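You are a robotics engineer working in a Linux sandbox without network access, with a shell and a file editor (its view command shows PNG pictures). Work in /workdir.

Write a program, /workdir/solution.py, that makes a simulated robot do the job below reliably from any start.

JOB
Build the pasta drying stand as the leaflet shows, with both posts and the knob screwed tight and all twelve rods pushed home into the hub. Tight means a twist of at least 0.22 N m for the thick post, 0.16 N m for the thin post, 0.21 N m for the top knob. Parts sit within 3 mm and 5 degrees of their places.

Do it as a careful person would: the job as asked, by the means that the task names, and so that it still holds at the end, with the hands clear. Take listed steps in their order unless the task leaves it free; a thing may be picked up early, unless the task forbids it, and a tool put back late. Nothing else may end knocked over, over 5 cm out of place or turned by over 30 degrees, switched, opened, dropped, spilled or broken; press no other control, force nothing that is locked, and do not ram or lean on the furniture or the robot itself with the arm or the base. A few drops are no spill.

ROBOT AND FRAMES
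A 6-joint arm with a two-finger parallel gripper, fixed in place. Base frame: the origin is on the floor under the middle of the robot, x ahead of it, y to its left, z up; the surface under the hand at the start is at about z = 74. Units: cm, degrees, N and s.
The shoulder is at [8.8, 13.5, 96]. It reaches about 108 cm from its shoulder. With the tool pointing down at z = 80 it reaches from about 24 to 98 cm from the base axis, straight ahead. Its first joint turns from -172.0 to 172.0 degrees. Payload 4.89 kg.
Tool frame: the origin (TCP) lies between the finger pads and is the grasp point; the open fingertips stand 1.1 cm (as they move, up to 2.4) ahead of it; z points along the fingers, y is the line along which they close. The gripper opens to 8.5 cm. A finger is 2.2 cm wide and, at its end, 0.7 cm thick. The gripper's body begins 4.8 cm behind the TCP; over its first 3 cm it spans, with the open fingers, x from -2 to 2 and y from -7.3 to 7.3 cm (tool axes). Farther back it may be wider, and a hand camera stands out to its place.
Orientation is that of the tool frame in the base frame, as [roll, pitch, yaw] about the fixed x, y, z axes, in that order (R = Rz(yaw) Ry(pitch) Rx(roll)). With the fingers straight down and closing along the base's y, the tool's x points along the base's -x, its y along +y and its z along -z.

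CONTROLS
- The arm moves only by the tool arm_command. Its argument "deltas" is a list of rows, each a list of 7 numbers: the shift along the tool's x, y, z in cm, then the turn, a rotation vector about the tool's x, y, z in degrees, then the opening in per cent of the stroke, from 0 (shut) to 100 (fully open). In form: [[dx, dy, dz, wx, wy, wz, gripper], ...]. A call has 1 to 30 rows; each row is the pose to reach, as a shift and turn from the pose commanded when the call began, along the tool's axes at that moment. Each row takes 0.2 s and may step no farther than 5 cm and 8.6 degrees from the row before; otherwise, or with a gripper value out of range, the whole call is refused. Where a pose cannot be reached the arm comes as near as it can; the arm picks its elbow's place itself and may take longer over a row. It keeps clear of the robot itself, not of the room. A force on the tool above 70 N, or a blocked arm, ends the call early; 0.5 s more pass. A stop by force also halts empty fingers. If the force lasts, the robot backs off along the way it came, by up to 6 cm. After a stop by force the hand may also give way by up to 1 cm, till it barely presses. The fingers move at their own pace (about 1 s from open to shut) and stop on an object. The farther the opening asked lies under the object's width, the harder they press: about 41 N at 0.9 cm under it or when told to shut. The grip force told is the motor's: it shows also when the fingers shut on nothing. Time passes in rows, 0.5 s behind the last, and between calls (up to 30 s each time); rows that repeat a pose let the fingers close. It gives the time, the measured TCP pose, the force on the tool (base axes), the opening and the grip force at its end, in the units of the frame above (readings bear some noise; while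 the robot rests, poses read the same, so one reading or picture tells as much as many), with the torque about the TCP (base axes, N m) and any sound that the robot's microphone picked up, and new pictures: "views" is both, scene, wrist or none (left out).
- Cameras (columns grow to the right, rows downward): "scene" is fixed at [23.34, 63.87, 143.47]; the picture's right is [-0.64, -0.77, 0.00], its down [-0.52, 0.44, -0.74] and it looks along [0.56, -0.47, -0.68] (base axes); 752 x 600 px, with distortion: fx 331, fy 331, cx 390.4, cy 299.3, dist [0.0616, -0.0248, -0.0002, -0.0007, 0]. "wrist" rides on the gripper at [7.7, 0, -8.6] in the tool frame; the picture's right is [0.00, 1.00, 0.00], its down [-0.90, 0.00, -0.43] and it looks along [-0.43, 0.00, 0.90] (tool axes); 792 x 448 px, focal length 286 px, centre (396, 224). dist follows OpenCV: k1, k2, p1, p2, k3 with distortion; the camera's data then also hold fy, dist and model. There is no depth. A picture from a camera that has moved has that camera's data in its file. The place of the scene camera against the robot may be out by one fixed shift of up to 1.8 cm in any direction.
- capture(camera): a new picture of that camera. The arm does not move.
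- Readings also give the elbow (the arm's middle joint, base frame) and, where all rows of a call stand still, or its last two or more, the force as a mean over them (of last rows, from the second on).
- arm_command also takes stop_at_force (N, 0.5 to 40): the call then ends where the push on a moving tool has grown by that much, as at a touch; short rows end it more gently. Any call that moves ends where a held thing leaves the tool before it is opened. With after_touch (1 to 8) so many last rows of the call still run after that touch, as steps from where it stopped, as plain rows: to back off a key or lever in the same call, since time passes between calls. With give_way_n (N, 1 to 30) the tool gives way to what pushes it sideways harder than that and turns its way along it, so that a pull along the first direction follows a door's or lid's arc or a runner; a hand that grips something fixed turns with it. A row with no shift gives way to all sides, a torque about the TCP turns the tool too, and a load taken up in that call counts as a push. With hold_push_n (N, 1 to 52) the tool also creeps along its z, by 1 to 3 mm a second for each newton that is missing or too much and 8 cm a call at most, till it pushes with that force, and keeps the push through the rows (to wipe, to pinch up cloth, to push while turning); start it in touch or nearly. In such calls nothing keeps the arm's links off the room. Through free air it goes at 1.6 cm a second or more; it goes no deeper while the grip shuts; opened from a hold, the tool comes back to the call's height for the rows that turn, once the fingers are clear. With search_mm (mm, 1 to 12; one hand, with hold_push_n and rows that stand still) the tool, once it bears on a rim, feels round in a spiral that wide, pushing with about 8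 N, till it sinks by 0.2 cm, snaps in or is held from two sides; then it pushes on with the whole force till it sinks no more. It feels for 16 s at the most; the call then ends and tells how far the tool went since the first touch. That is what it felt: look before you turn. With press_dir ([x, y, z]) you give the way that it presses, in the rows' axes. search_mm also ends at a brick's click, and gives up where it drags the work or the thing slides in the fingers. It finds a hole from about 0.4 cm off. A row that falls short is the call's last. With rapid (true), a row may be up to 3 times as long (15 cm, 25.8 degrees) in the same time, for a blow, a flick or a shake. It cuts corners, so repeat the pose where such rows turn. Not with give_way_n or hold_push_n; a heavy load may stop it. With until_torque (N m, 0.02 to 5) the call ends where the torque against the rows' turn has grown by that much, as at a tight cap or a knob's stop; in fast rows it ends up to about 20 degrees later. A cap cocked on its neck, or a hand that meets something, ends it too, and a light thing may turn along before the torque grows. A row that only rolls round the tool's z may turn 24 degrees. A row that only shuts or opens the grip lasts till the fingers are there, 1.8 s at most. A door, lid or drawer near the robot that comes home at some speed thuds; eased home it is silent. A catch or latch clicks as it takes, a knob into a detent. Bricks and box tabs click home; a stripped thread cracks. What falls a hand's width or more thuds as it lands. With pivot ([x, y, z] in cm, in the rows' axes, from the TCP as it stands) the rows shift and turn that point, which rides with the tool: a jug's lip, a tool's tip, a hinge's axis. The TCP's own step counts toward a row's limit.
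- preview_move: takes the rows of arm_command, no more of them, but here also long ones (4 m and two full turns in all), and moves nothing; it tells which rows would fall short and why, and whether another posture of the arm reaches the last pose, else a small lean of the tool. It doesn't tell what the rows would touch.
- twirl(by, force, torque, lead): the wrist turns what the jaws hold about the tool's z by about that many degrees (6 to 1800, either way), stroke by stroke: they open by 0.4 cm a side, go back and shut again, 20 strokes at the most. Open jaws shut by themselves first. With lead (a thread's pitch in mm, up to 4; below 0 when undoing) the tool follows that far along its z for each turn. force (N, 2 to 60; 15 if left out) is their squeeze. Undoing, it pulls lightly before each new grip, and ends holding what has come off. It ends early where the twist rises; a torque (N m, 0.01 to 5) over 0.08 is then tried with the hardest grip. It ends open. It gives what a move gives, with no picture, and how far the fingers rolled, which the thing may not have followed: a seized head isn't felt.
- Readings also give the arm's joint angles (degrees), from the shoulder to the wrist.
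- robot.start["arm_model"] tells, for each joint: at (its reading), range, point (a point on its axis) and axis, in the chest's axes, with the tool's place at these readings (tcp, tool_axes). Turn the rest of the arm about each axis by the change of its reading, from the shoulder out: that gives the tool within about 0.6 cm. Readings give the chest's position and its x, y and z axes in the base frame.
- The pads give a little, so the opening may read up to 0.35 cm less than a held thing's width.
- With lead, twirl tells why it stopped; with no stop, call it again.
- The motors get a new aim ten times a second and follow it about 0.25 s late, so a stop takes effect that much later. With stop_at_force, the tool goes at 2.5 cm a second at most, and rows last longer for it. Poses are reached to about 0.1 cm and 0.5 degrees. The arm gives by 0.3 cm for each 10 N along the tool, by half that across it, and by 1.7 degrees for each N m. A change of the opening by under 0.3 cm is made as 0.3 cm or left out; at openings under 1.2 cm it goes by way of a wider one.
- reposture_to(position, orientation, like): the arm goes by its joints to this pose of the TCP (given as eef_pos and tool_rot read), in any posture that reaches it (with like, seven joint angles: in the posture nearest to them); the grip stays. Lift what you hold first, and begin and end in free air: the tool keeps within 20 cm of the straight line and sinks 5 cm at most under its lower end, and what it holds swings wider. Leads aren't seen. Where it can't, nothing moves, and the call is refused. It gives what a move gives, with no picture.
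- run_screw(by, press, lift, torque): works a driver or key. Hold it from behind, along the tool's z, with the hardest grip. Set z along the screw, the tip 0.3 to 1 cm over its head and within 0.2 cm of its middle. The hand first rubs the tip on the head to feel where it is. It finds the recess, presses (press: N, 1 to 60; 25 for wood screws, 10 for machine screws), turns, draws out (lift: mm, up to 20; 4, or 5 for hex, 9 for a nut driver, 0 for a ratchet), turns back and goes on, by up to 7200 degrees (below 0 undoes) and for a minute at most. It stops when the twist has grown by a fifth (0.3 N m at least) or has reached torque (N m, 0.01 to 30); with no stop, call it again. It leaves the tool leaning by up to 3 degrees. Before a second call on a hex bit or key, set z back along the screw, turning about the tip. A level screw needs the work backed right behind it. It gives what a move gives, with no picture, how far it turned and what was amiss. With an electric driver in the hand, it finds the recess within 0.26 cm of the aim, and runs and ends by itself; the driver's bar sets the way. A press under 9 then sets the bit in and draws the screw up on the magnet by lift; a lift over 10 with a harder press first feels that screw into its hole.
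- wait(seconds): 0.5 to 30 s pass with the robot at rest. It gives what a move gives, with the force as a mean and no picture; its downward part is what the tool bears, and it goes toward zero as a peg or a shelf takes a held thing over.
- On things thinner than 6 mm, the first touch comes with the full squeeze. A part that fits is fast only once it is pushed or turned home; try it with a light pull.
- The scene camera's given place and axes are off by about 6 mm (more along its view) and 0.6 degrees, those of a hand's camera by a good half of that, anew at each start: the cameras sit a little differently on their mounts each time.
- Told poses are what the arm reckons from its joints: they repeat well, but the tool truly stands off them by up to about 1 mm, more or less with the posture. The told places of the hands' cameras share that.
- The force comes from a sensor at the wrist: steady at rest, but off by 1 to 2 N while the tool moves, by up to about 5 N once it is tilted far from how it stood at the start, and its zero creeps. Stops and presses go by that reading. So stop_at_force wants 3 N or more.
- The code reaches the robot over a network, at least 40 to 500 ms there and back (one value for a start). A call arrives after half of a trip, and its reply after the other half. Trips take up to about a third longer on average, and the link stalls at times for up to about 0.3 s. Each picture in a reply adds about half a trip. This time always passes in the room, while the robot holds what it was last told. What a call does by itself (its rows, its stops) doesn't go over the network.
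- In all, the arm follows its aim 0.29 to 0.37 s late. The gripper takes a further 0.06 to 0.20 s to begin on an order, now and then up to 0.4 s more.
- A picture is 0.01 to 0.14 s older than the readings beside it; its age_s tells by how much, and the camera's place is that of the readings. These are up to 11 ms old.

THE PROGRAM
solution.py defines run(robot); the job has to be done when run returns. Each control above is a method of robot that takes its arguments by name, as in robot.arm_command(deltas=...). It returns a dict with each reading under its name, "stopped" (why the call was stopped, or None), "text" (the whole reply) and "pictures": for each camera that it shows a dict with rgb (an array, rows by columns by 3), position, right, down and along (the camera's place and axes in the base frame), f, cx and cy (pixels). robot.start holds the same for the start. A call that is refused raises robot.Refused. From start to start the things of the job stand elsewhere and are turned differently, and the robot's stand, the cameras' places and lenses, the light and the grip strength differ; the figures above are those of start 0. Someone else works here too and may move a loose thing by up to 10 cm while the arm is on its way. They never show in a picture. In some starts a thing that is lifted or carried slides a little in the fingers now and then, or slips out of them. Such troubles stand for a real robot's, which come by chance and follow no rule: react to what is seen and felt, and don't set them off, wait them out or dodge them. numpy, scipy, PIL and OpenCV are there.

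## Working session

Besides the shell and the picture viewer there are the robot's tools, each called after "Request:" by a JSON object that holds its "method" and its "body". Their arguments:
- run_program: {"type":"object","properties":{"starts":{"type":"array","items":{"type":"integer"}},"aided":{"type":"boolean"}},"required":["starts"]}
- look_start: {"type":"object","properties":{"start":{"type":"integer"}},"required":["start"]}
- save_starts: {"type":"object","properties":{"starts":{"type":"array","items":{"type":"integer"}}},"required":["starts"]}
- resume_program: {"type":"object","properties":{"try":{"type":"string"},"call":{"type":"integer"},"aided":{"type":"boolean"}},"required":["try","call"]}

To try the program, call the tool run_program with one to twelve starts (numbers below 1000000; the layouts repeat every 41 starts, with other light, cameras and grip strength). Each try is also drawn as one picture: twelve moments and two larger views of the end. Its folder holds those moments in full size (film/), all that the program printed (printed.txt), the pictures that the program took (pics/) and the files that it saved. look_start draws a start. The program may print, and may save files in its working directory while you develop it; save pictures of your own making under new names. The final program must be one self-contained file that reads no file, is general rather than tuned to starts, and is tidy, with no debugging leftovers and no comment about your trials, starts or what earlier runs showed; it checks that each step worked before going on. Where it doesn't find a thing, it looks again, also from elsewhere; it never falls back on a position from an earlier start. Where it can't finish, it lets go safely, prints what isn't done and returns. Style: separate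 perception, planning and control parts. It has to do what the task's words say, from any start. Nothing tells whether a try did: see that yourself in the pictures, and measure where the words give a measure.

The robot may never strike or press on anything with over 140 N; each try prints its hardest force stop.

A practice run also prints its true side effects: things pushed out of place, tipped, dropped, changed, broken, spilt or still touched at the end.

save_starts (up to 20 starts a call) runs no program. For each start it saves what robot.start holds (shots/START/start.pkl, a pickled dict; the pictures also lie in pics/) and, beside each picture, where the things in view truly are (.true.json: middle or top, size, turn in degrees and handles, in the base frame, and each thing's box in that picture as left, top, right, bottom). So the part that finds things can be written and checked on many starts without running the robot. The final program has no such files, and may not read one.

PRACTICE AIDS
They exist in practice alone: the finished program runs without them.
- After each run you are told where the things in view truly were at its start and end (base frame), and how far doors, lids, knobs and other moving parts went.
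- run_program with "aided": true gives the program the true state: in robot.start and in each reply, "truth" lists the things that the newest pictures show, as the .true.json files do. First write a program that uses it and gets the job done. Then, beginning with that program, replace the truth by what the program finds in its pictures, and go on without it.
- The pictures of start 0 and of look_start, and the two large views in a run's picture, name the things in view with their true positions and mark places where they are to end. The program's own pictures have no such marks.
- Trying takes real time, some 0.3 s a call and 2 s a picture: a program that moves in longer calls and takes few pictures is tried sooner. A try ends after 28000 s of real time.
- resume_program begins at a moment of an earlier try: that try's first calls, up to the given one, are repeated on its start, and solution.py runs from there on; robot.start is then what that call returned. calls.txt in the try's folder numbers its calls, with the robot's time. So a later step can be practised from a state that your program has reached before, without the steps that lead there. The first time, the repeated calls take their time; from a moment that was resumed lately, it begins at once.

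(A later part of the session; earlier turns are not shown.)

```bash
cd /workdir && cat src/00_head.py src/10_parts.py src/30_planning.py
```

```text
"""Builds the pasta drying stand with one arm and its wrist camera.

Sections: geometry, parts, perception, planning, control, job.
Units are cm, degrees, N and N m; places are in the robot's base frame.
"""
from copy import copy
from dataclasses import dataclass, replace
from functools import partial
from itertools import product

import cv2
import numpy as np
from scipy.ndimage import gaussian_filter1d, map_coordinates
from scipy.spatial.transform import Rotation

# =============================================================================
# Geometry
# =============================================================================

X, Y, Z = np.eye(3)
norm = np.linalg.norm


def unit(v):
    return v / np.maximum(norm(v, axis=-1, keepdims=True), 1e-9)


def dot(a, b):
    return np.sum(a * b, axis=-1)


def flat(v):
    """The horizontal part of a vector."""
    return v * [1, 1, 0]


def heading(degrees):
    """Horizontal unit vectors at the given azimuths."""
    a = np.radians(degrees)
    return np.stack([np.cos(a), np.sin(a), np.zeros_like(a)], axis=-1)


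def azimuth(v):
    return np.degrees(np.arctan2(v[..., 1], v[..., 0]))


def wrap(degrees):
    return (degrees + 180) % 360 - 180


def angle(a, b):
    return np.degrees(np.arccos(np.clip(dot(unit(a), unit(b)), -1, 1)))


def turn(vector):
    """Rotation matrix of a rotation vector in degrees."""
    return Rotation.from_rotvec(np.asarray(vector, float), degrees=True).as_matrix()


def turn_vector(matrix):
    return Rotation.from_matrix(matrix).as_rotvec(degrees=True)


def swing(a, b):
    """The smallest rotation that takes direction a to direction b."""
    return turn(unit(np.cross(a, b)) * angle(a, b))


def across(axis):
    """Two unit vectors at right angles to an axis and to each other."""
    u = unit(np.cross(axis, np.where(abs(axis[..., 2:]) < 0.9, Z, X)))
    return u, np.cross(axis, u)


@dataclass(frozen=True, eq=False)
class Pose:
    p: np.ndarray
    R: np.ndarray

    def __matmul__(self, other):
        return Pose(self.world(other.p), self.R @ other.R)

    def world(self, points):
        return points @ self.R.T + self.p

    def local(self, points):
        return (points - self.p) @ self.R

    def inverse(self):
        return Pose(-self.p @ self.R, self.R.T)

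    def shifted(self, by):
        return Pose(self.p + by, self.R)


def small_motion(x):
    """The pose of a shift and a rotation vector."""
    return Pose(x[:3], turn(x[3:]))


def pointing_down(yaw, lean=0.0):
    """Tool orientation whose -x heads along yaw, the fingers leaning that way by lean."""
    return turn(Z * yaw) @ turn(-Y * lean) @ np.diag([-1.0, 1.0, -1.0])


@dataclass(frozen=True, eq=False)
class Solid:
    """A box, or a cylinder about its own z, given by its middle and half sizes."""
    pose: Pose
    half: np.ndarray
    round: bool = False

    def distance(self, points):
        q = abs(self.pose.local(points))
        if self.round:
            q = np.stack([np.hypot(q[..., 0], q[..., 1]), q[..., 2]], axis=-1) - self.half[1:]
        else:
            q = q - self.half
        return norm(np.maximum(q, 0), axis=-1) + np.minimum(q.max(axis=-1), 0)

    def hides(self, eye, points):
        """Whether the line of sight from the eye to each point passes through the solid."""
        start = self.pose.local(eye)
        way = self.pose.local(points) - start + 1e-9
        half = self.half - 0.04
        ends = np.stack([(-half - start) / way, (half - start) / way])
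        enter, leave = ends.min(axis=0).max(axis=-1), ends.max(axis=0).min(axis=-1)
        if self.round:
            a, b = dot(way[..., :2], way[..., :2]), way[..., :2] @ start[:2]
            root = np.sqrt(np.maximum(b * b - a * (start[:2] @ start[:2] - half[0] ** 2), 0))
            enter, leave = np.maximum(enter, (-b - root) / a), np.minimum(leave, (root - b) / a)
        return np.maximum(enter, 0) < np.minimum(leave, 1)


def box(frame, x, y, z):
    """A box spanning the given ranges in a frame."""
    spans = np.array([x, y, z], float)
    return Solid(Pose(frame.world(spans.mean(axis=1)), frame.R), abs(np.diff(spans)[:, 0]) / 2)


def upright(place, yaw=0.0):
    return Pose(np.asarray(place, float), turn(Z * yaw))


# =============================================================================
# Parts
# =============================================================================

TABLE = 74.0
TABLE_SIZE = (72.0, 130.0)
STUD_RADIUS = 0.4
PITCH = 0.125


@dataclass(frozen=True, eq=False)
class Part:
    """A turned part. Heights count from its bottom face along its axis."""
    name: str
    colour: str
    lumps: tuple          # convex profiles of (height, radius), the main body first
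    seat: float = 0.0     # where the next part rests on it
    stud: float = 0.0     # where its stud ends
    hole: tuple = ()      # (height, radius) of a bore seen from above
    twist: float = 0.0    # the torque at which it counts as tight
    thread: float = 0.0   # how far it sinks as it is screwed down

    @property
    def length(self):
        return self.lumps[0][-1][0]

    @property
    def radius(self):
        return max(r for _, r in self.lumps[0])


FOOT = Part("marble foot", "white", (((0, 9.5), (2.0, 9.5), (2.2, 9.3)),), seat=2.2, stud=4.4)
DISH = Part("flour dish", "blue", (((0, 6.95), (2.4, 7.47)),), seat=0.4, hole=(0.4, 0.46))
THICK = Part("thick post", "walnut", (((0, 1.8), (9.0, 1.8)),), seat=9.0, stud=10.8, twist=0.22, thread=0.5)
THIN = Part("thin post", "wood", (((0, 1.4), (8.5, 1.4)),), seat=8.5, stud=14.7, twist=0.16, thread=0.5)
HUB = Part("rod hub", "wood", (((0, 4.93), (2.4, 4.93)), ((2.4, 2.0), (3.6, 2.0))),
           seat=3.6, hole=(3.6, 0.45))
COLLAR = Part("brass collar", "brass", (((0, 1.4), (1.0, 1.4)),), seat=1.0)
KNOB = Part("top knob", "red", (((0, 1.57), (2.4, 1.63), (2.75, 1.53), (3.05, 1.22), (3.3, 0.7), (3.4, 0.1)),),
            twist=0.21, thread=0.75)
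ROD = Part("drying rod", "beige", (((0, 0.5), (15.0, 0.5)),))
STACK = (FOOT, DISH, THICK, THIN, HUB, COLLAR, KNOB)

RODS = 12
ROD_FACET = 22.5         # a rod that is rolled by other than whole facets settles askew in its hole
REST_HEIGHT = 2.1        # a rod's axis over the table while it lies in its rest
HOLE_HEIGHT = 1.2        # the hub's side holes over its bottom face
HOLE_BOTTOM = 2.6        # their inner ends from the hub's axis
HOLE_RADIUS = 0.57
HOLE_DEPTH = HUB.radius - HOLE_BOTTOM
PADS = Pose(Z * 1.3, np.eye(3))     # where the pads bear on a part, in the tool frame
LEAFLET_WIDTH, LEAFLET_SLANT, LEAFLET_LEAN, LEAFLET_DEPTH = 42.0, 30.6, 30.0, 19.3


def level(part):
    """The height of a part's bottom face in the finished stand."""
    return TABLE + sum(p.seat for p in STACK[:STACK.index(part)])


def stud_end(part):
    """The height of the stud's end over which a part goes."""
    return max(level(below) + below.stud for below in STACK[:STACK.index(part)])


@dataclass(frozen=True, eq=False)
class Thing:
    """A part at a place: the middle of its bottom face and the direction of its axis."""
    part: Part
    base: np.ndarray
    axis: np.ndarray

    @staticmethod
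    def about(part, centre, axis):
        return Thing(part, centre - axis * part.length / 2, axis)

    @property
    def centre(self):
        return self.at(self.part.length / 2)

    @property
    def frame(self):
        return Pose(self.base, np.column_stack([*across(self.axis), self.axis]))

    @property
    def lying(self):
        return abs(self.axis[2]) < 0.6

    def at(self, height):
        return self.base + self.axis * height

    def moved(self, pose):
        return Thing(self.part, pose.world(self.base), pose.R @ self.axis)

    def slid(self, by):
        return replace(self, base=self.at(by))

    def reversed(self):
        return Thing.about(self.part, self.centre, -self.axis)

    def apart(self, other):
        """The greater of the distances between the two things' ends."""
        return max(norm(self.at(h) - other.at(h)) for h in (0, self.part.length))

    def shell(self):
        """Points spread over the surface."""
        circle = heading(np.arange(0, 360, 15 if self.part.radius > 3 else 60))
        return np.vstack([s.pose.world(circle * s.half[0] + Z * h) for s in self.solids()
                          for h in np.linspace(-s.half[2], s.half[2], int(s.half[2]) + 2)])

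    def solids(self):
        spans = [(lump[0][0], lump[-1][0], max(r for _, r in lump)) for lump in self.part.lumps]
        if self.part.stud:
            spans.append((self.part.length, self.part.stud, STUD_RADIUS))
        R = self.frame.R
        return [Solid(Pose(self.at((low + high) / 2), R), np.array([r, r, (high - low) / 2]), True)
                for low, high, r in spans]


def solids_of(things):
    return [solid for thing in things for solid in thing.solids()]


def fingertip(opening):
    """How far the fingertips stand ahead of the TCP."""
    return 2.4 - 1.3 * (opening / 8.5) ** 2.5


def finger_boxes(opening):
    """Spans (x, y, z) in the tool frame of the pads, the fingers' backs and their links."""
    y, tip = opening / 2, fingertip(opening)
    side = [((-1.12, 1.12), (y, y + 0.75), (tip - 3.9, tip)),
            ((-1.12, 1.12), (y + 0.6, y + 1.5), (tip - 5.0, tip - 1.9)),
            ((-1.6, 1.6), (y + 0.1, min(y + 4.7, 7.3)), (tip - 8.5, tip - 4.6))]
    return side + [(x, (-far, -near), z) for x, (near, far), z in side]


def leaflet_solids(frame):
    """The sheet and its back leg; the frame lies on the sheet's lower edge, x pointing back."""
    width = (-LEAFLET_WIDTH / 2, LEAFLET_WIDTH / 2)
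    sheet = frame @ Pose(np.zeros(3), turn(Y * LEAFLET_LEAN))
    ridge = frame.local(sheet.world(Z * LEAFLET_SLANT))
    return [box(sheet, (0, 3), width, (0, LEAFLET_SLANT - 0.5)),
            box(frame, (ridge[0] - 0.5, LEAFLET_DEPTH), width, (0, ridge[2]))]


# =============================================================================
# Planning
# =============================================================================

BASE_AXIS, SHOULDER_HEIGHT = np.array([6.0, 0.0, 0.0]), 96.0
UPPER_ARM, FOREARM, WRIST_OFFSET, WRIST_LINK, HAND = 42.5, 39.2, 13.4, 10.0, 24.2
ROLL_LIMIT = 171.0
MARGIN = 2.0             # the robot passes things at this distance where it can
STANDOFF = 9.0           # the hand looks at a part from this far behind its grasp
LET_GO = 4.0             # it draws back this far from a part that it has set in place
LIFT = Z * 3.0           # a part leaves the table, and comes back to it, by this step
HOVER = 1.2              # a held part waits this far before its stud or hole


def wrist_axes(places, pointing):
    """The wrist's centre, the normal of the arm's plane and the direction of the last wrist link."""
    centre = places - HAND * pointing
    reach = np.maximum(norm(flat(centre - BASE_AXIS), axis=-1), WRIST_OFFSET)
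    left = heading(azimuth(centre - BASE_AXIS) - np.degrees(np.arcsin(WRIST_OFFSET / reach)) + 90)
    return centre, left, unit(np.cross(pointing, left))


def roll_of(places, turns):
    """The angle of the arm's last joint."""
    link, front = wrist_axes(places, turns[..., 2])[2], -turns[..., 0]
    return np.degrees(np.arctan2(dot(np.cross(link, front), turns[..., 2]), dot(link, front)))


def rolled(places, pointing, roll):
    """Tool orientations with the fingers pointing a given way and the last joint at a given angle."""
    link, a = wrist_axes(places, pointing)[2], np.radians(roll)[..., None]
    x = -link * np.cos(a) - np.cross(pointing, link) * np.sin(a)
    return np.stack([x, np.cross(pointing, x), pointing], axis=-1)


def arm_spheres(places, turns):
    """Spheres that cover the arm's links at tool poses, their radii, and which poses are in reach."""
    pointing = turns[..., 2]
    centre, left, link = wrist_axes(places, pointing)
    shoulder = BASE_AXIS + Z * SHOULDER_HEIGHT
    wrist = centre - WRIST_LINK * link - WRIST_OFFSET * left
    span = norm(wrist - shoulder, axis=-1, keepdims=True)
    way = (wrist - shoulder) / span
    foot = (span ** 2 + UPPER_ARM ** 2 - FOREARM ** 2) / (2 * span)
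    elbow = shoulder + way * foot + np.cross(way, left) * np.sqrt(np.maximum(UPPER_ARM ** 2 - foot ** 2, 0))
    reached = ((span[:, 0] < UPPER_ARM + FOREARM - 0.45) & (span[:, 0] > 22) & (abs(dot(pointing, left)) < 0.85)
               & (abs(roll_of(places, turns)) <= ROLL_LIMIT))
    links = [((shoulder + elbow) / 2 + 13.5 * left, elbow + 13.5 * left, 4, 6.5),
             (elbow + 8 * left, elbow, 2, 6.8), (elbow, wrist, 9, 5.0),
             (wrist - 1.5 * left, centre - WRIST_LINK * link, 4, 5.2),
             (centre - (WRIST_LINK + 2) * link, centre, 4, 5.0),
             (centre - 2 * pointing, places - 9.5 * pointing, 6, 4.7)]
    spheres = np.stack([a + (b - a) * t for a, b, n, _ in links for t in np.linspace(0, 1, n)], axis=1)
    return spheres, np.concatenate([np.full(n, r) for _, _, n, r in links]), reached


def hand_spheres(opening):
    """Spheres in the tool frame that cover the fingers and the camera, and their radii."""
    points, radii = [np.array([8.2, 0, -9.7]), np.array([4.5, 0, -11.5])], [3.9, 3.0]
    for spans in finger_boxes(opening):
        ticks = [np.linspace(low, high, int((high - low) / 1.6) + 2) for low, high in spans]
        corners = list(product(*ticks))
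        points += corners
        radii += [0.0 if spans[0][1] < 1.5 else 0.6] * len(corners)
    return np.array(points), np.array(radii)


def clearance(places, turns, opening, solids, load=None):
    """The least gap between the robot, with what it holds, and the solids; -9 where out of reach."""
    spheres, radii, reached = arm_spheres(places, turns)
    points, sizes = hand_spheres(opening)
    if load is not None:
        shell = load.shell()
        points, sizes = np.vstack([points, shell]), np.append(sizes, np.zeros(len(shell)))
    gaps = np.full(len(places), 9.0)
    hand = places[:, None] + points @ np.swapaxes(turns, 1, 2)
    for centres, margins in ((spheres, radii), (hand, sizes)):
        middle = centres.mean(axis=1)
        extent = norm(centres - middle[:, None], axis=-1).max(axis=1) + margins.max() + 3
        for solid in solids:
            near = reached & (solid.distance(middle) < extent)
            if near.any():
                gaps[near] = np.minimum(gaps[near], (solid.distance(centres[near]) - margins).min(axis=1))
        gaps[(centres[..., 2] - margins).min(axis=1) < TABLE + 0.05] = -1
    return np.where(reached, gaps, -9.0)


def unpack(poses):
    return np.array([pose.p for pose in poses]), np.array([pose.R for pose in poses])


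def between(start, goal, step, degrees=7.5):
    """Poses along a straight line, start left out, on which the last joint keeps within its range."""
    first, last = roll_of(*unpack([start, goal]))
    count = int(np.ceil(max(norm(goal.p - start.p) / step, 1)))
    while True:
        t = np.linspace(0, 1, count + 1)
        places = start.p + (goal.p - start.p) * t[:, None]
        pointing = unit(start.R[:, 2] + (goal.R[:, 2] - start.R[:, 2]) * t[:, None])
        turns = rolled(places, pointing, first + (last - first) * t)
        widest = norm(turn_vector(np.swapaxes(turns[:-1], 1, 2) @ turns[1:]), axis=1).max()
        if widest <= degrees or count > 200:
            return [Pose(*pose) for pose in zip(places[1:], turns[1:])]
        count = max(count + 1, int(count * widest / degrees))


def carried(pose, shift, lean=0.0, roll=0.0):
    """A tool pose after a shift, with the last joint and the fingers' direction changed only as told."""
    place, joint = pose.p + shift, np.clip(roll_of(pose.p, pose.R) + roll, -ROLL_LIMIT + 0.1, ROLL_LIMIT - 0.1)
    return Pose(place, rolled(place, unit(pose.R[:, 2] + lean), joint))


def detour(start, goal, free):
    """The corners of the shortest way with one plain step away from each end; or None."""
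    def vias(end):
        shifts = [Z * rise for rise in (4, 8, 13, 19, 25, 32, 39)] + [-end.R[:, 2] * 8]
        shifts += [Z * rise + heading(azimuth(end.p - BASE_AXIS) + side) * far for rise, far, side
                   in product((3, 12, 22, 32), (8, 16), (180, 120, -120, 60, -60, 0))]
        return [(0.0, end)] + [(norm(shift) + 0.5 * norm(flat(shift)), carried(end, shift)) for shift in shifts]

    pairs = sorted(product(vias(start), vias(goal)), key=lambda ab: ab[0][0] + ab[1][0] + norm(ab[0][1].p - ab[1][1].p))
    known, tries = {start: True, goal: True}, 0
    for (_, a), (_, b) in pairs:
        for via, leg in ((a, (start, a)), (b, (b, goal))):
            if via not in known:
                known[via] = free(*leg)
        if known[a] and known[b]:
            if free(a, b):
                return [via for via in (a, b) if via not in (start, goal)] + [goal]
            tries += 1
            if tries > 200:
                break
    return None


def ramble(start, goal, free):
    """The corners of a way found by random steps from both ends; or None."""
    random, trees = np.random.default_rng(0), ([[start]], [[goal]])
    for i in range(1500):
        own, other = trees[i % 2], trees[1 - i % 2]
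        branch, size = own[random.integers(len(own))], random.uniform(0.3, 1.5)
        step = carried(branch[-1], size * random.normal([0, 0, 2], 6), size * random.normal(0, 0.15, 3),
                       size * random.normal(0, 20))
        if step.R[2, 2] > -0.5 or not free(branch[-1], step):
            continue
        own.append(branch + [step])
        link = min(other, key=lambda b: norm(b[-1].p - step.p))
        if free(step, link[-1]):
            way, corners = (own[-1] + link[::-1])[::1 if i % 2 == 0 else -1], []
            while len(way) > 1:
                way = way[max(k for k in range(1, len(way)) if k == 1 or free(way[0], way[k])):]
                corners.append(way[0])
            return corners
    return None


def route(start, goal, opening, solids, load=None):
    """The corners of a short, low way clear of the solids, the goal last; or None.

    The way keeps a margin; near an end that is tight itself, it need only be no tighter.
    """
    ends = clearance(*unpack([start, goal]), opening, solids, load)
    if ends[1] < -2:
        return None

    def free(a, b, near):
        places, turns = unpack(between(a, b, 1.0, 5))
        away = norm(places[:, None] - [start.p, goal.p], axis=-1)
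        need = np.maximum(ends, -0.3) - 0.15 + 0.2 * np.maximum(away - near, 0)
        gaps = clearance(places, turns, opening, solids, load)
        return np.all((gaps >= np.minimum(need.min(axis=1), MARGIN)) | (away[:, 0] < 1.1) & (ends[0] < -2))

    for search, near in ((detour, 0), (detour, 8), (ramble, 8)):
        corners = search(start, goal, partial(free, near=near))
        if corners:
            return corners
    return None


def way_out(pose, opening, solids):
    """The nearest pose in a straight line at which the open fingers are clear of a part between them; or None."""
    x, z = pose.R[:, 0], pose.R[:, 2]
    for shift in (-5 * z, -8 * z, 5.5 * x, -5.5 * x):
        gaps = clearance(*unpack([pose, *between(pose, pose.shifted(shift), 0.5)]), opening, solids)
        if gaps.min() > max(gaps[0] - 0.2, -1) and gaps[-1] > 1.2:
            return pose.shifted(shift)
    return None


@dataclass(frozen=True, eq=False)
class Grasp:
    thing: Thing
    pose: Pose
    opening: float       # on the way in
    width: float         # when shut on the part
    cost: float

    @property
    def held(self):
        """The part in the tool frame."""
        return self.thing.moved(self.pose.inverse())

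    def carried_to(self, thing):
        """The same grasp on the part at a slightly different place."""
        R = swing(self.thing.axis, thing.axis)
        pose = Pose(thing.centre + R @ (self.pose.p - self.thing.centre), R @ self.pose.R)
        return replace(self, thing=thing, pose=pose)


def backed_off(pose, by):
    return pose.shifted(-pose.R[:, 2] * by)


def rim_grasps(dish):
    """Pinches of the dish's sloping wall."""
    for yaw, extra, flip in product(range(0, 360, 15), (0, 7, 14), (1, -1)):
        out, slope = heading(yaw), np.radians(12.5 + extra)
        z, x = -Z * np.cos(slope) - out * np.sin(slope), flip * np.cross(Z, out)
        pose = Pose(out * 6.93 + Z * 0.8 - z * fingertip(0), np.column_stack([x, np.cross(z, x), z]))
        yield Grasp(dish, dish.frame @ pose, 2.2, 0.47, extra)


def top_grasps(thing):
    """Grasps from above of a standing part, the hub by its boss."""
    height, width = {THICK: (6.0, 3.6), THIN: (7.8, 2.8), HUB: (0, 3.8),
                     COLLAR: (0, 2.75), KNOB: (0.9, 3.25)}[thing.part]
    floor = HUB.length if thing.part is HUB else 0
    for yaw, lean in product(range(0, 360, 15), range(-50, 51, 10)):
        R = pointing_down(yaw, lean)
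        tip = Z * max(height, floor + 0.15 + 1.12 * abs(R[2, 0])) + heading(yaw) * np.clip(lean / 60, -0.65, 0.65)
        yield Grasp(thing, thing.frame @ Pose(tip - R[:, 2] * fingertip(width), R), width + 1.7, width,
                    abs(lean) * (0.2 if lean > 0 else 0.4))


def side_grasp(thing, height, front, lean, bank, cost):
    """A grasp across a lying part; the tool's -x heads along front times its axis."""
    width = 2 * thing.part.radius
    R = turn(thing.axis * bank) @ pointing_down(azimuth(front * thing.axis), lean)
    spot = thing.at(height)
    room = (spot[2] - TABLE - 0.15 - 1.12 * abs(R[2, 0]) - (width / 2 + 1.3) * abs(R[2, 1])) / -R[2, 2]
    past = min(1.0, room)
    pose = Pose(spot - R[:, 2] * (fingertip(width) - past), R)
    return Grasp(thing, pose, width + (1.2 if thing.part is ROD else 1.8), width, cost + 15 * (1 - past))


def grasps(thing):
    part = thing.part
    if part is DISH:
        return list(rim_grasps(thing))
    if not thing.lying:
        return list(top_grasps(thing))
    if part is ROD:
        return [side_grasp(rod, height, front, lean, bank,
                           2 * abs(height - 6.3) + 8 * (front > 0) + 0.3 * abs(lean) + 0.4 * abs(bank))
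                for rod, height, front, lean, bank in product(
                    (thing, thing.reversed()), (6.3, 5.2, 8.5), (-1, 1), (0, 12, -12, 22, -22, 32), (0, 15, -15))]
    return [side_grasp(thing, share * part.length, front, lean, bank,
                       (lean / 12) ** 2 + 0.5 * max(lean, 0) + 25 * (0.72 - share) + 0.4 * abs(bank))
            for share, front, lean, bank in product(
                (0.72, 0.5, 0.3), (1, -1), (-50, -45, -38, -30, -22, -11, 0, 11, 22, 30, 38), (0, 20, -20))]


def strain(poses, gaps):
    """A cost for tool poses that are tight or near the last joint's limits."""
    return 12 * np.maximum(1.2 - gaps, 0) ** 2 + (abs(roll_of(*unpack(poses))) / 110) ** 3


def least_gap(poses, shifts, opening, solids):
    """The clearance of each pose, the least over some shifts of it."""
    places, turns = unpack(poses)
    return np.min([clearance(places + shift(turns), turns, opening, solids) for shift in shifts], axis=0)


def lead_of(target):
    """The shift from a part's place in the stand to where it waits just clear of its stud or hole."""
    return target.axis * (HOVER + (HOLE_DEPTH if target.part is ROD else stud_end(target.part) - level(target.part)))


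def plan_placing(grasp, held, target, lead, solids):
    """The cost and the tool pose of the best way to set a part, given in the tool frame, at a target; or None."""
    hand = held.frame.inverse()
    first = azimuth(Z @ target.frame.R) - azimuth(hand.R @ (Z @ grasp.pose.R)) if target.lying else 0
    spins = np.arange(0, 360, ROD_FACET if target.lying else 10)
    poses = [target.frame @ upright(np.zeros(3), first + spin) @ hand for spin in spins]
    poses = [pose for pose in poses if angle(pose.R[:, 2], -Z) < 70]
    if not poses:
        return None
    places, turns = unpack(poses)
    gaps = least_gap(poses, (lambda R: 0, lambda R: lead, lambda R: -LET_GO * R[..., 2]), grasp.opening, solids)
    rolling = abs(roll_of(places, turns) - roll_of(grasp.pose.p, grasp.pose.R))
    costs = strain(poses, gaps) + rolling / 90 + (angle(turns[..., 2], -Z) / 12) ** 2
    costs[gaps < 0.05] = np.inf
    return (costs.min(), poses[costs.argmin()]) if np.isfinite(costs.min()) else None


def plan_transfer(thing, target, lead, solids, pick_solids=None):
    """The best grasp of a thing with which it can be set at a target, with the cost of it all; or None."""
    options = grasps(thing)
    poses = [grasp.pose for grasp in options]
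    gaps = least_gap(poses, [lambda R, by=by: -by * R[..., 2] for by in (0, 4, STANDOFF)],
                     options[0].opening, pick_solids or solids)
    costs = np.array([grasp.cost for grasp in options]) + strain(poses, gaps)
    best, least, tried = None, np.inf, 0
    for i in np.argsort(costs):
        if costs[i] > least or tried > 25:
            break
        placing = gaps[i] >= 0.1 and plan_placing(options[i], options[i].held, target, lead, solids)
        tried += bool(placing)
        if placing and costs[i] + placing[0] < least:
            least = costs[i] + placing[0]
            best = replace(options[i], cost=least)
    return best


def roomy_spots(area, table, solids, most=5):
    """Places on the table, well apart, that are within easy reach and far from all things."""
    edge = (np.array(TABLE_SIZE) / 2 - abs(table.local(area)[:, :2])).min(axis=1)
    room = np.min([solid.distance(area + Z * 2) for solid in solids] + [edge], axis=0)
    merit, spots = np.minimum(room, 15) - 0.4 * np.maximum(abs(norm(flat(area - BASE_AXIS), axis=1) - 60) - 12, 0), []
    merit[room < 8] = -np.inf
    while len(spots) < most and np.isfinite(merit.max()):
        spots.append(area[merit.argmax()])
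        merit[norm(area - spots[-1], axis=1) < 10] = -np.inf
    return spots


def plan_shift(thing, target, spots, solids, later_solids, limit):
    """A place to which a thing can be moved now and from which it can be taken to its target later; or None.

    Neither move may cost more than the limit.
    """
    height = Z * (thing.part.radius if thing.lying else thing.part.length / 2)
    best, least = None, np.inf
    for spot, way in product(spots, heading(np.arange(0, 360, 60)) if thing.lying else [Z]):
        place = Thing.about(thing.part, spot + height, way)
        onward = plan_transfer(place, target, lead_of(target), later_solids)
        there = onward and onward.cost < min(least, limit) and plan_transfer(thing, place, LIFT, solids)
        if there and there.cost < limit and onward.cost + 0.3 * there.cost < least:
            best, least = place, onward.cost + 0.3 * there.cost
    return best


def viewpoints(target, distance, leans, solids, opening, load=None):
    """Free tool poses that have a target near the middle of the picture, the least twisted first."""
    poses = []
    for lean, side in product(leans, (0, 40, -40, 80, -80, 120, -120, 155, -155)):
        R = pointing_down(azimuth(target - BASE_AXIS) + side, lean)
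        poses.append(Pose(target - R @ [7.7 - 0.3 * distance, 0, 0.95 * distance - 8.6], R))
    gaps = clearance(*unpack(poses), opening, solids, load)
    return [pose for pose, gap in zip(poses, gaps) if gap > 2]


def overview(bearing, radius):
    """A tool pose high over the table."""
    return Pose(BASE_AXIS + heading(bearing) * radius + Z * (TABLE + 42), pointing_down(bearing, 5 * (radius > 70)))
```

```bash
cd /workdir && cat src/40_control.py && sed -n 1,330p src/50_job.py
```

```text
# =============================================================================
# Control
# =============================================================================

STROKE = 8.5
GIVE = 0.012             # cm that the arm gives sideways for each newton


class Mishap(Exception):
    """A step did not go as planned; it may be tried again."""


class Arm:
    """Moves the tool through poses in the base frame and keeps the newest readings."""

    def __init__(self, robot, camera):
        self.robot, self.camera = robot, camera
        self.reply = robot.start
        self.aim = self.pose       # the commanded pose, from which rows count
        self.opening = STROKE

    @property
    def pose(self):
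        turns = Rotation.from_euler("xyz", self.reply["tool_rot"], degrees=True).as_matrix()
        return Pose(np.array(self.reply["eef_pos"], float), turns)

    @property
    def width(self):
        return self.reply["grip_width"]

    @property
    def squeeze(self):
        return self.reply["grasp_force"]

    @property
    def roll(self):
        return self.reply["joint angles"][-1]

    @property
    def force(self):
        return np.array(self.reply["force"], float)

    @property
    def twist(self):
        return self.reply["torque"][2]

    def send(self, rows, **options):
        """Runs rows of shift and turn at the present opening. Tells whether they ran to their end."""
        deltas = [[*map(float, row), 100 * min(self.opening, STROKE) / STROKE] for row in rows]
        self.reply = self.robot.arm_command(deltas=deltas, views="none", **options)
        self.aim = self.aim @ small_motion(np.array(rows[-1], float))
        if self.reply["stopped"] or norm(self.aim.p - self.pose.p) > 0.7:
            self.aim = self.pose
        return not self.reply["stopped"]

    def follow(self, poses, **options):
        for i in range(0, len(poses), 30):
            steps = [self.aim.inverse() @ pose for pose in poses[i:i + 30]]
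            if not self.send([[*step.p, *turn_vector(step.R)] for step in steps], **options):
                return False
        return True

    def travel(self, corners, step=4.5):
        """Goes through free air by straight legs, and keeps the reckoned aim from drifting."""
        poses = []
        for start, goal in zip([self.aim, *corners], corners):
            poses += between(start, goal, step) + [goal]
        if not self.follow(poses):
            raise Mishap(f"a move was stopped: {self.reply['stopped']}")
        miss = self.aim.inverse() @ self.pose
        self.aim = self.aim @ small_motion(0.35 * np.append(miss.p, turn_vector(miss.R)))

    def feel(self, legs, force, **options):
        """Creeps through (pose, cm a row) legs. Tells whether a touch ended the move."""
        poses, start = [], self.aim
        for goal, step in legs:
            poses += between(start, goal, step, 2)
            start = goal
        return not self.follow(poses, stop_at_force=force, **options)

    def ease(self, direction, distance, step, force):
        """Creeps along a direction, giving way to what pushes from the side."""
        self.feel([(self.aim.shifted(direction * distance), step)], force, give_way_n=1)
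        self.aim = self.pose

    def bear(self, direction, unloaded, force):
        """Goes on in tiny steps, for a few millimetres at most. Tells whether it came to push with the force."""
        for _ in range(8):
            if (unloaded - self.force) @ direction > force:
                return True
            self.follow([self.aim.shifted(direction * 0.05)] * 3)
        return False

    def search(self, direction, push):
        """Feels round for a hole while pressing along a direction."""
        way = [float(c) for c in direction @ self.aim.R]
        self.send(np.zeros((3, 6)), hold_push_n=push, search_mm=5, press_dir=way)
        self.aim = self.pose

    def give_way(self, unloaded):
        """Follows the side push of a gripped thing that stands fast, till it has all but gone."""
        for _ in range(4):
            push = flat(self.force - unloaded)
            if norm(push) < 2:
                break
            self.follow([self.aim.shifted(GIVE * push)] * 2)

    def grip(self, opening):
        self.opening = max(opening, 0.0)
        self.send(np.zeros((2, 6)))

    def look(self):
        picture = self.robot.capture(camera="wrist")["pictures"]["wrist"]
        return View(picture, self.pose, self.width, self.camera)

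    def roll_to(self, roll, place):
        """Rolls the empty hand about its own axis and centres it on a place."""
        by = roll - self.roll
        turns = np.linspace(0, by, int(abs(by) / 23.5) + 2)
        if not self.send([[*self.aim.local(place), 0, 0, a] for a in turns]):
            raise Mishap(f"the hand could not turn back: {self.reply['stopped']}")

    def spin(self, degrees, torque):
        """Turns a held screw in. Tells whether it began to resist."""
        turns = np.linspace(0, degrees, int(degrees / 23) + 2)
        return not self.send([[0, 0, PITCH * a / 360, 0, 0, a] for a in turns], until_torque=torque)

    def wrench(self, degrees):
        """Turns a held screw on slowly and gives the torque with which it resists."""
        self.send([[0, 0, 0, 0, 0, a] for a in np.arange(2, degrees + 1, 2)])
        return self.twist


# =============================================================================
# Job
# =============================================================================

ATTEMPTS = 6
ROD_NUDGES = ((0, 0), (0, 0.15), (0, -0.15), (0.2, 0), (-0.2, 0))     # sideways and up


class Stuck(Exception):
    """The job cannot be finished."""


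class Scene:
    """What is known of the table and the things on it."""

    def __init__(self):
        self.fixed = [Solid(upright(BASE_AXIS + Z * 50), np.array([13, 13, 50]), True)]
        self.rests = []
        self.table = None
        self.loose = []
        self.foot = None
        self.built = [FOOT]
        self.tight = set()
        self.phase = None      # the azimuth of the hub's first hole
        self.filled = set()

    def set_table(self, table):
        self.table = table
        deep, wide = np.array(TABLE_SIZE) / 2
        self.fixed.append(box(table, (deep, deep + 50), (-wide - 100, wide + 100), (-TABLE, 150)))

    def add(self, thing):
        self.loose.append(thing)
        if thing.part is ROD and abs(thing.centre[2] - TABLE - REST_HEIGHT) < 0.15:
            cradle = upright(thing.centre, azimuth(thing.axis))
            self.rests.append(box(cradle, (-5.6, 5.6), (-2.7, 2.7), (-REST_HEIGHT, 0.1)))

    def forget(self, thing):
        self.loose = [other for other in self.loose if other is not thing]

    def take_off(self, part):
        self.built.remove(part)
        self.tight.discard(part)

    def all(self, part):
        return [thing for thing in self.loose if thing.part is part]

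    def mounted(self, part):
        return Thing(part, flat(self.foot) + Z * level(part), Z)

    def rod_in(self, hole):
        out = heading(self.phase + hole * 360 / RODS)
        return Thing(ROD, self.mounted(HUB).at(HOLE_HEIGHT) + out * HOLE_BOTTOM, out)

    def stand(self):
        if self.foot is None:
            return []
        stack = [self.mounted(part).slid(0 if part in self.tight else part.thread) for part in self.built]
        return stack + [self.rod_in(hole) for hole in self.filled]

    def above(self, part):
        """The solids of the stand that come after a part."""
        return solids_of(self.stand()[STACK.index(part) + 1:])

    def solids(self, but=None, rests=True):
        things = [thing for thing in self.loose if thing is not but] + self.stand()
        return self.fixed + self.rests * rests + solids_of(things)

    def solids_for(self, part):
        """The solids, the part's own left out, as they will stand when its turn comes."""
        count = STACK.index(part)
        things = [thing for thing in self.loose if thing.part not in STACK[:count + 1]]
        return self.fixed + self.rests + solids_of(things + [self.mounted(below) for below in STACK[:count]])

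    def screens(self):
        """The tall things that can hide a part."""
        return self.fixed + self.above(DISH)

    def area(self, near=None, reach=80.0, rests=True):
        """Points on the table top, all over it or near a place, with or without those under the rod rests."""
        points = grid(self.table.p if near is None else near, reach, 0.5)
        points = points[np.all(abs(self.table.local(points)[:, :2]) < np.array(TABLE_SIZE) / 2 + 1, axis=1)]
        for rest in [] if rests else self.rests:
            points = points[rest.distance(points) > 0.1]
        return points

    def missing(self):
        """What is left to do, in words."""
        steps = [f"{part.name} not on" for part in STACK if part not in self.built]
        steps += [f"{part.name} not tight" for part in self.built if part.twist and part not in self.tight]
        return steps + [f"{RODS - len(self.filled)} rods not home"] * (len(self.filled) < RODS)


@dataclass
class Load:
    """A part in the hand, in the tool frame, as it was taken up and as it is now."""
    grasp: Grasp
    taken: Thing
    seemed: Thing        # how the camera alone placed it then
    agreement: float     # how well the picture bore it out then
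    now: Thing


class Builder:
    def __init__(self, robot):
        self.camera = Camera()
        self.arm = Arm(robot, self.camera)
        self.scene = Scene()
        self.load = None
        self.hole = None     # the hole that is being filled

    def target(self, part):
        return self.scene.rod_in(self.hole) if part is ROD else self.scene.mounted(part)

    # ---- getting about ------------------------------------------------------

    def go(self, goal, opening=None):
        """Takes the hand, and what it holds, to a pose by a free way. The fingers narrow first and widen last."""
        arm, scene = self.arm, self.scene
        held = self.load and self.load.now
        top = [box(scene.table, (-100, 100), (-100, 100), (-10, 0))] if scene.table else []
        corners = route(arm.aim, goal, arm.width, scene.solids() + top, held)
        if corners is None:
            raise Mishap("there is no free way")
        arm.opening = min(arm.opening, opening or STROKE)
        arm.travel(corners, 3.5 if held else 4.5)
        if norm(arm.pose.p - goal.p) > 1.5:
            raise Mishap("the arm fell short")
        if opening and opening > arm.opening:
            arm.grip(opening)

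    def draw_back(self):
        """Takes the open fingers straight off whatever is between them."""
        out = way_out(self.arm.aim, self.arm.width, self.scene.solids())
        if out:
            self.arm.travel([out], 2)

    def past_load(self, view):
        """The same picture, but known to be partly hidden by the held part."""
        view = copy(view)
        view.hand = view.hand + (self.load.now.moved(view.tool).solids() if self.load else [])
        return view

    def look_from(self, poses, most):
        """Pictures from some of the poses, skipping those that can't be reached."""
        views = []
        for pose in poses:
            try:
                self.go(pose, None if self.load else STROKE)
            except Mishap:
                if self.load:
                    self.check_grip()
                continue
            views.append(self.past_load(self.arm.look()))
            if len(views) == most:
                break
        return views

    def look_over(self, place, sides, radius):
        """Pictures from high up, at some angles to either side of a place's bearing."""
        return self.look_from([overview(azimuth(place - BASE_AXIS) + side, radius) for side in sides], len(sides))

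    def look_at(self, target, distance, most, leans=(0, 15, 30), apart=70):
        """Pictures of a place from different sides."""
        poses = []
        for pose in viewpoints(target, distance, leans, self.scene.solids(), STROKE, self.load and self.load.now):
            if all(angle(flat(pose.R[:, 0]), flat(other.R[:, 0])) > apart for other in poses):
                poses.append(pose)
        return self.look_from(poses, most)

    def look_closely(self, target, distance, most, **options):
        views = self.look_at(target, distance, most, **options) or self.look_at(target, distance + 12, most)
        if not views:
            raise Mishap("no viewpoint can be reached")
        return views

    # ---- finding things -----------------------------------------------------

    def survey(self):
        """Finds the table, the leaflet, the foot and the loose parts."""
        arm, scene = self.arm, self.scene
        start = arm.aim.p
        arm.travel([Pose(flat(start) + Z * max(start[2], TABLE + 40), arm.aim.R)])
        views = self.look_over(start, (0,), 55)
        self.camera.tint = views[0].table[1:]
        views += self.look_over(start, (25, -30), 55)
        middle = find_table(views, start).p
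        views += self.look_over(middle, (-32, -5, 25), 44)
        scene.set_table(find_table(views, middle))
        views += self.look_over(scene.table.p, (-37, -14, 11, 33), 78)
        leaflet = find_leaflet(views, scene.area()[::4])
        if leaflet is None:
            views += self.look_over(scene.table.p, (40, 20, 0, -20, -40), 42)
            leaflet = find_leaflet(views, scene.area()[::2])
        if leaflet is None:
            raise Stuck("the leaflet was not found")
        scene.fixed += leaflet_solids(leaflet)
        views += self.locate_foot(views)
        for part in (ROD, *STACK[1:]):
            for thing in find_parts(views, part, scene.area(rests=False), scene.fixed, RODS if part is ROD else 1):
                scene.add(thing)
        for part in (*STACK[1:], ROD):
            while len(scene.all(part)) < (RODS if part is ROD else 1):
                self.seek(part)

    def locate_foot(self, views):
        """Measures the foot, and the camera's mount by it, from close by. Gives those pictures."""
        scene = self.scene
        for _ in range(3):
            for foot in candidates(views, FOOT, scene.area()[::3], FOOT.length / 2, False, scene.fixed, 2):
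                close = self.look_closely(foot.at(FOOT.length), 30, 3)
                for some in (close, close + views):
                    foot, = calibrate(self.camera, some, [foot], scene.fixed)
                if fit(close, foot, ON_TABLE, scene.fixed, reach=0.4)[1] > 0.5:
                    scene.foot = foot.base
                    return close
                self.camera.error = np.zeros(6)
            views = self.look_over(scene.table.p, (35, 10, -15, -40), 62)
        raise Stuck("the marble foot was not found")

    def seek(self, part, near=None):
        """Looks for a part that isn't where it was, first near a place, then all over the table."""
        scene = self.scene
        rounds = [(lambda: self.look_at(flat(near) + Z * TABLE, 38, 3), near, 25)] * (near is not None)
        rounds += [(lambda: self.look_over(scene.table.p, (50, 20, -10, -40), 50), None, 80),
                   (lambda: self.look_over(scene.table.p, (-37, -14, 11, 33), 78), None, 80),
                   (lambda: self.look_at(scene.foot, 32, 4, leans=(35, 20)), scene.foot, 30)]
        views, known = [], scene.all(part)
        for look, middle, reach in rounds:
            views += look()
            for fallen in (False, True) if views else ():
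                area = scene.area(middle, reach, rests=fallen or part is ROD)
                for thing in find_parts(views, part, area, scene.screens(), len(known) + 1, fallen):
                    if all(other.solids()[0].distance(thing.centre) > 0.4 for other in known):
                        scene.add(thing)
                        return thing
        raise Stuck(f"the {part.name} was not found")

    def stand_in_place(self, view):
        """Whether a picture agrees with where the stand is taken to be."""
        scene = self.scene
        base = scene.mounted(DISH if DISH in scene.built else FOOT)
        screens = scene.fixed + scene.above(base.part)
        if len(find_edges(view, base, 0.1, screens).points) < 25:
            return True
        seen, support = fit([view], base, ON_TABLE, screens)
        return support > 0.35 and seen.apart(base) < 0.6

    def locate_stand(self):
        """Finds the stand again, in case it was moved."""
        scene = self.scene
        base = scene.mounted(DISH if DISH in scene.built else FOOT)
        views = self.look_closely(base.centre, 42, 3)
        seen, support = fit(views, base, ON_TABLE, scene.fixed + scene.above(base.part))
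        if support < 0.4 or seen.apart(base) > 0.6:
            guesses = candidates(views, base.part, scene.area(base.base, 15), base.centre[2] - TABLE, False, most=3)
            seen, support = max((fit(views, guess, ON_TABLE) for guess in guesses or [base]), key=lambda f: f[1])
        if support < 0.4:
            raise Mishap("the stand is out of sight")
        if seen.apart(base) > 0.3:
            scene.foot = flat(seen.base) + Z * TABLE

    def measure_holes(self):
        scene = self.scene
        views = self.look_closely(scene.mounted(HUB).centre, 22, 2, leans=(30, 40), apart=30)
        hub, support = fit(views, scene.mounted(HUB), ON_TABLE, scene.above(HUB), reach=0.5)
        scene.phase = hole_phase(views, hub, scene.above(HUB))
        if scene.phase is None or support < 0.4:
            self.locate_stand()
            raise Mishap("the hub's holes cannot be made out")
        scene.foot = flat(hub.base) + Z * TABLE

    def inspect(self, place):
        """Looks for a part at its place in the stand. Gives it as it is seen, or None."""
        views = self.look_closely(place.centre, 18 + 1.5 * place.part.radius, 2, leans=(25, 35, 10), apart=30)
        seen, support = fit_mounted(views, place, self.scene.screens() if place.part is ROD else ())
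        return seen if support > 0.45 else None

    def resight(self, thing, view):
        """Measures a loose thing anew. Gives None, and forgets it, if it has gone."""
        scene = self.scene
        seen, support = fit_loose(view, thing, scene.screens())
        scene.forget(thing)
        if support < 0.55:
            return None
        if seen.lying and seen.part.stud:
            seen = right_way_round([view], seen)
        scene.loose.append(seen)
        return seen

    # ---- taking and holding -------------------------------------------------

    def plan(self, thing, place=None):
        """A grasp with which a thing can be set into the stand or, if one is given, at a place on the table."""
        scene, target = self.scene, place or self.target(thing.part)
        return plan_transfer(thing, target, LIFT if place else lead_of(target), scene.solids(thing),
                             scene.solids(thing, rests=thing.part is not ROD))

    def take(self, thing, place=None):
        """Grips a thing in such a way that it can be set at its place."""
        arm, scene, part = self.arm, self.scene, thing.part
        for _ in range(ATTEMPTS):
            grasp = self.plan(thing, place)
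            if grasp is None:
                raise Mishap(f"the {part.name} is out of reach")
            self.go(backed_off(grasp.pose, STANDOFF), grasp.opening)
            seen = self.resight(thing, arm.look())
            if seen and seen.apart(thing) < 0.8:
                break
            thing = seen or self.seek(part, thing.centre)
        else:
            raise Mishap(f"the {part.name} does not stay put")
        grasp = grasp.carried_to(seen if seen.axis @ grasp.thing.axis > 0 else seen.reversed())
        arm.travel([backed_off(grasp.pose, STANDOFF - 2)])
        arm.feel([(backed_off(grasp.pose, 1), 0.5), (grasp.pose, 0.25)], 5)
        there, support = fit_loose(arm.look(), grasp.thing, scene.screens())
        scene.forget(seen)
        if norm(arm.pose.p - grasp.pose.p) > 0.4 or support < 0.4 or there.apart(grasp.thing) > 0.6:
            arm.travel([backed_off(grasp.pose, STANDOFF)])
            self.seek(part, thing.centre)
            raise Mishap(f"the {part.name} is not between the fingers")
        arm.grip(0)
        view = arm.look()
        taken = fit([view], there, ON_TABLE, scene.screens(), reach=0.4)[0].moved(view.tool.inverse())
        seemed = fit_held(view, taken)
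        taken = seemed if part is DISH else taken
        self.load = Load(grasp, taken, seemed, held_agreement(view, taken), taken)
        self.check_grip()

    def pick(self, thing, place=None):
```

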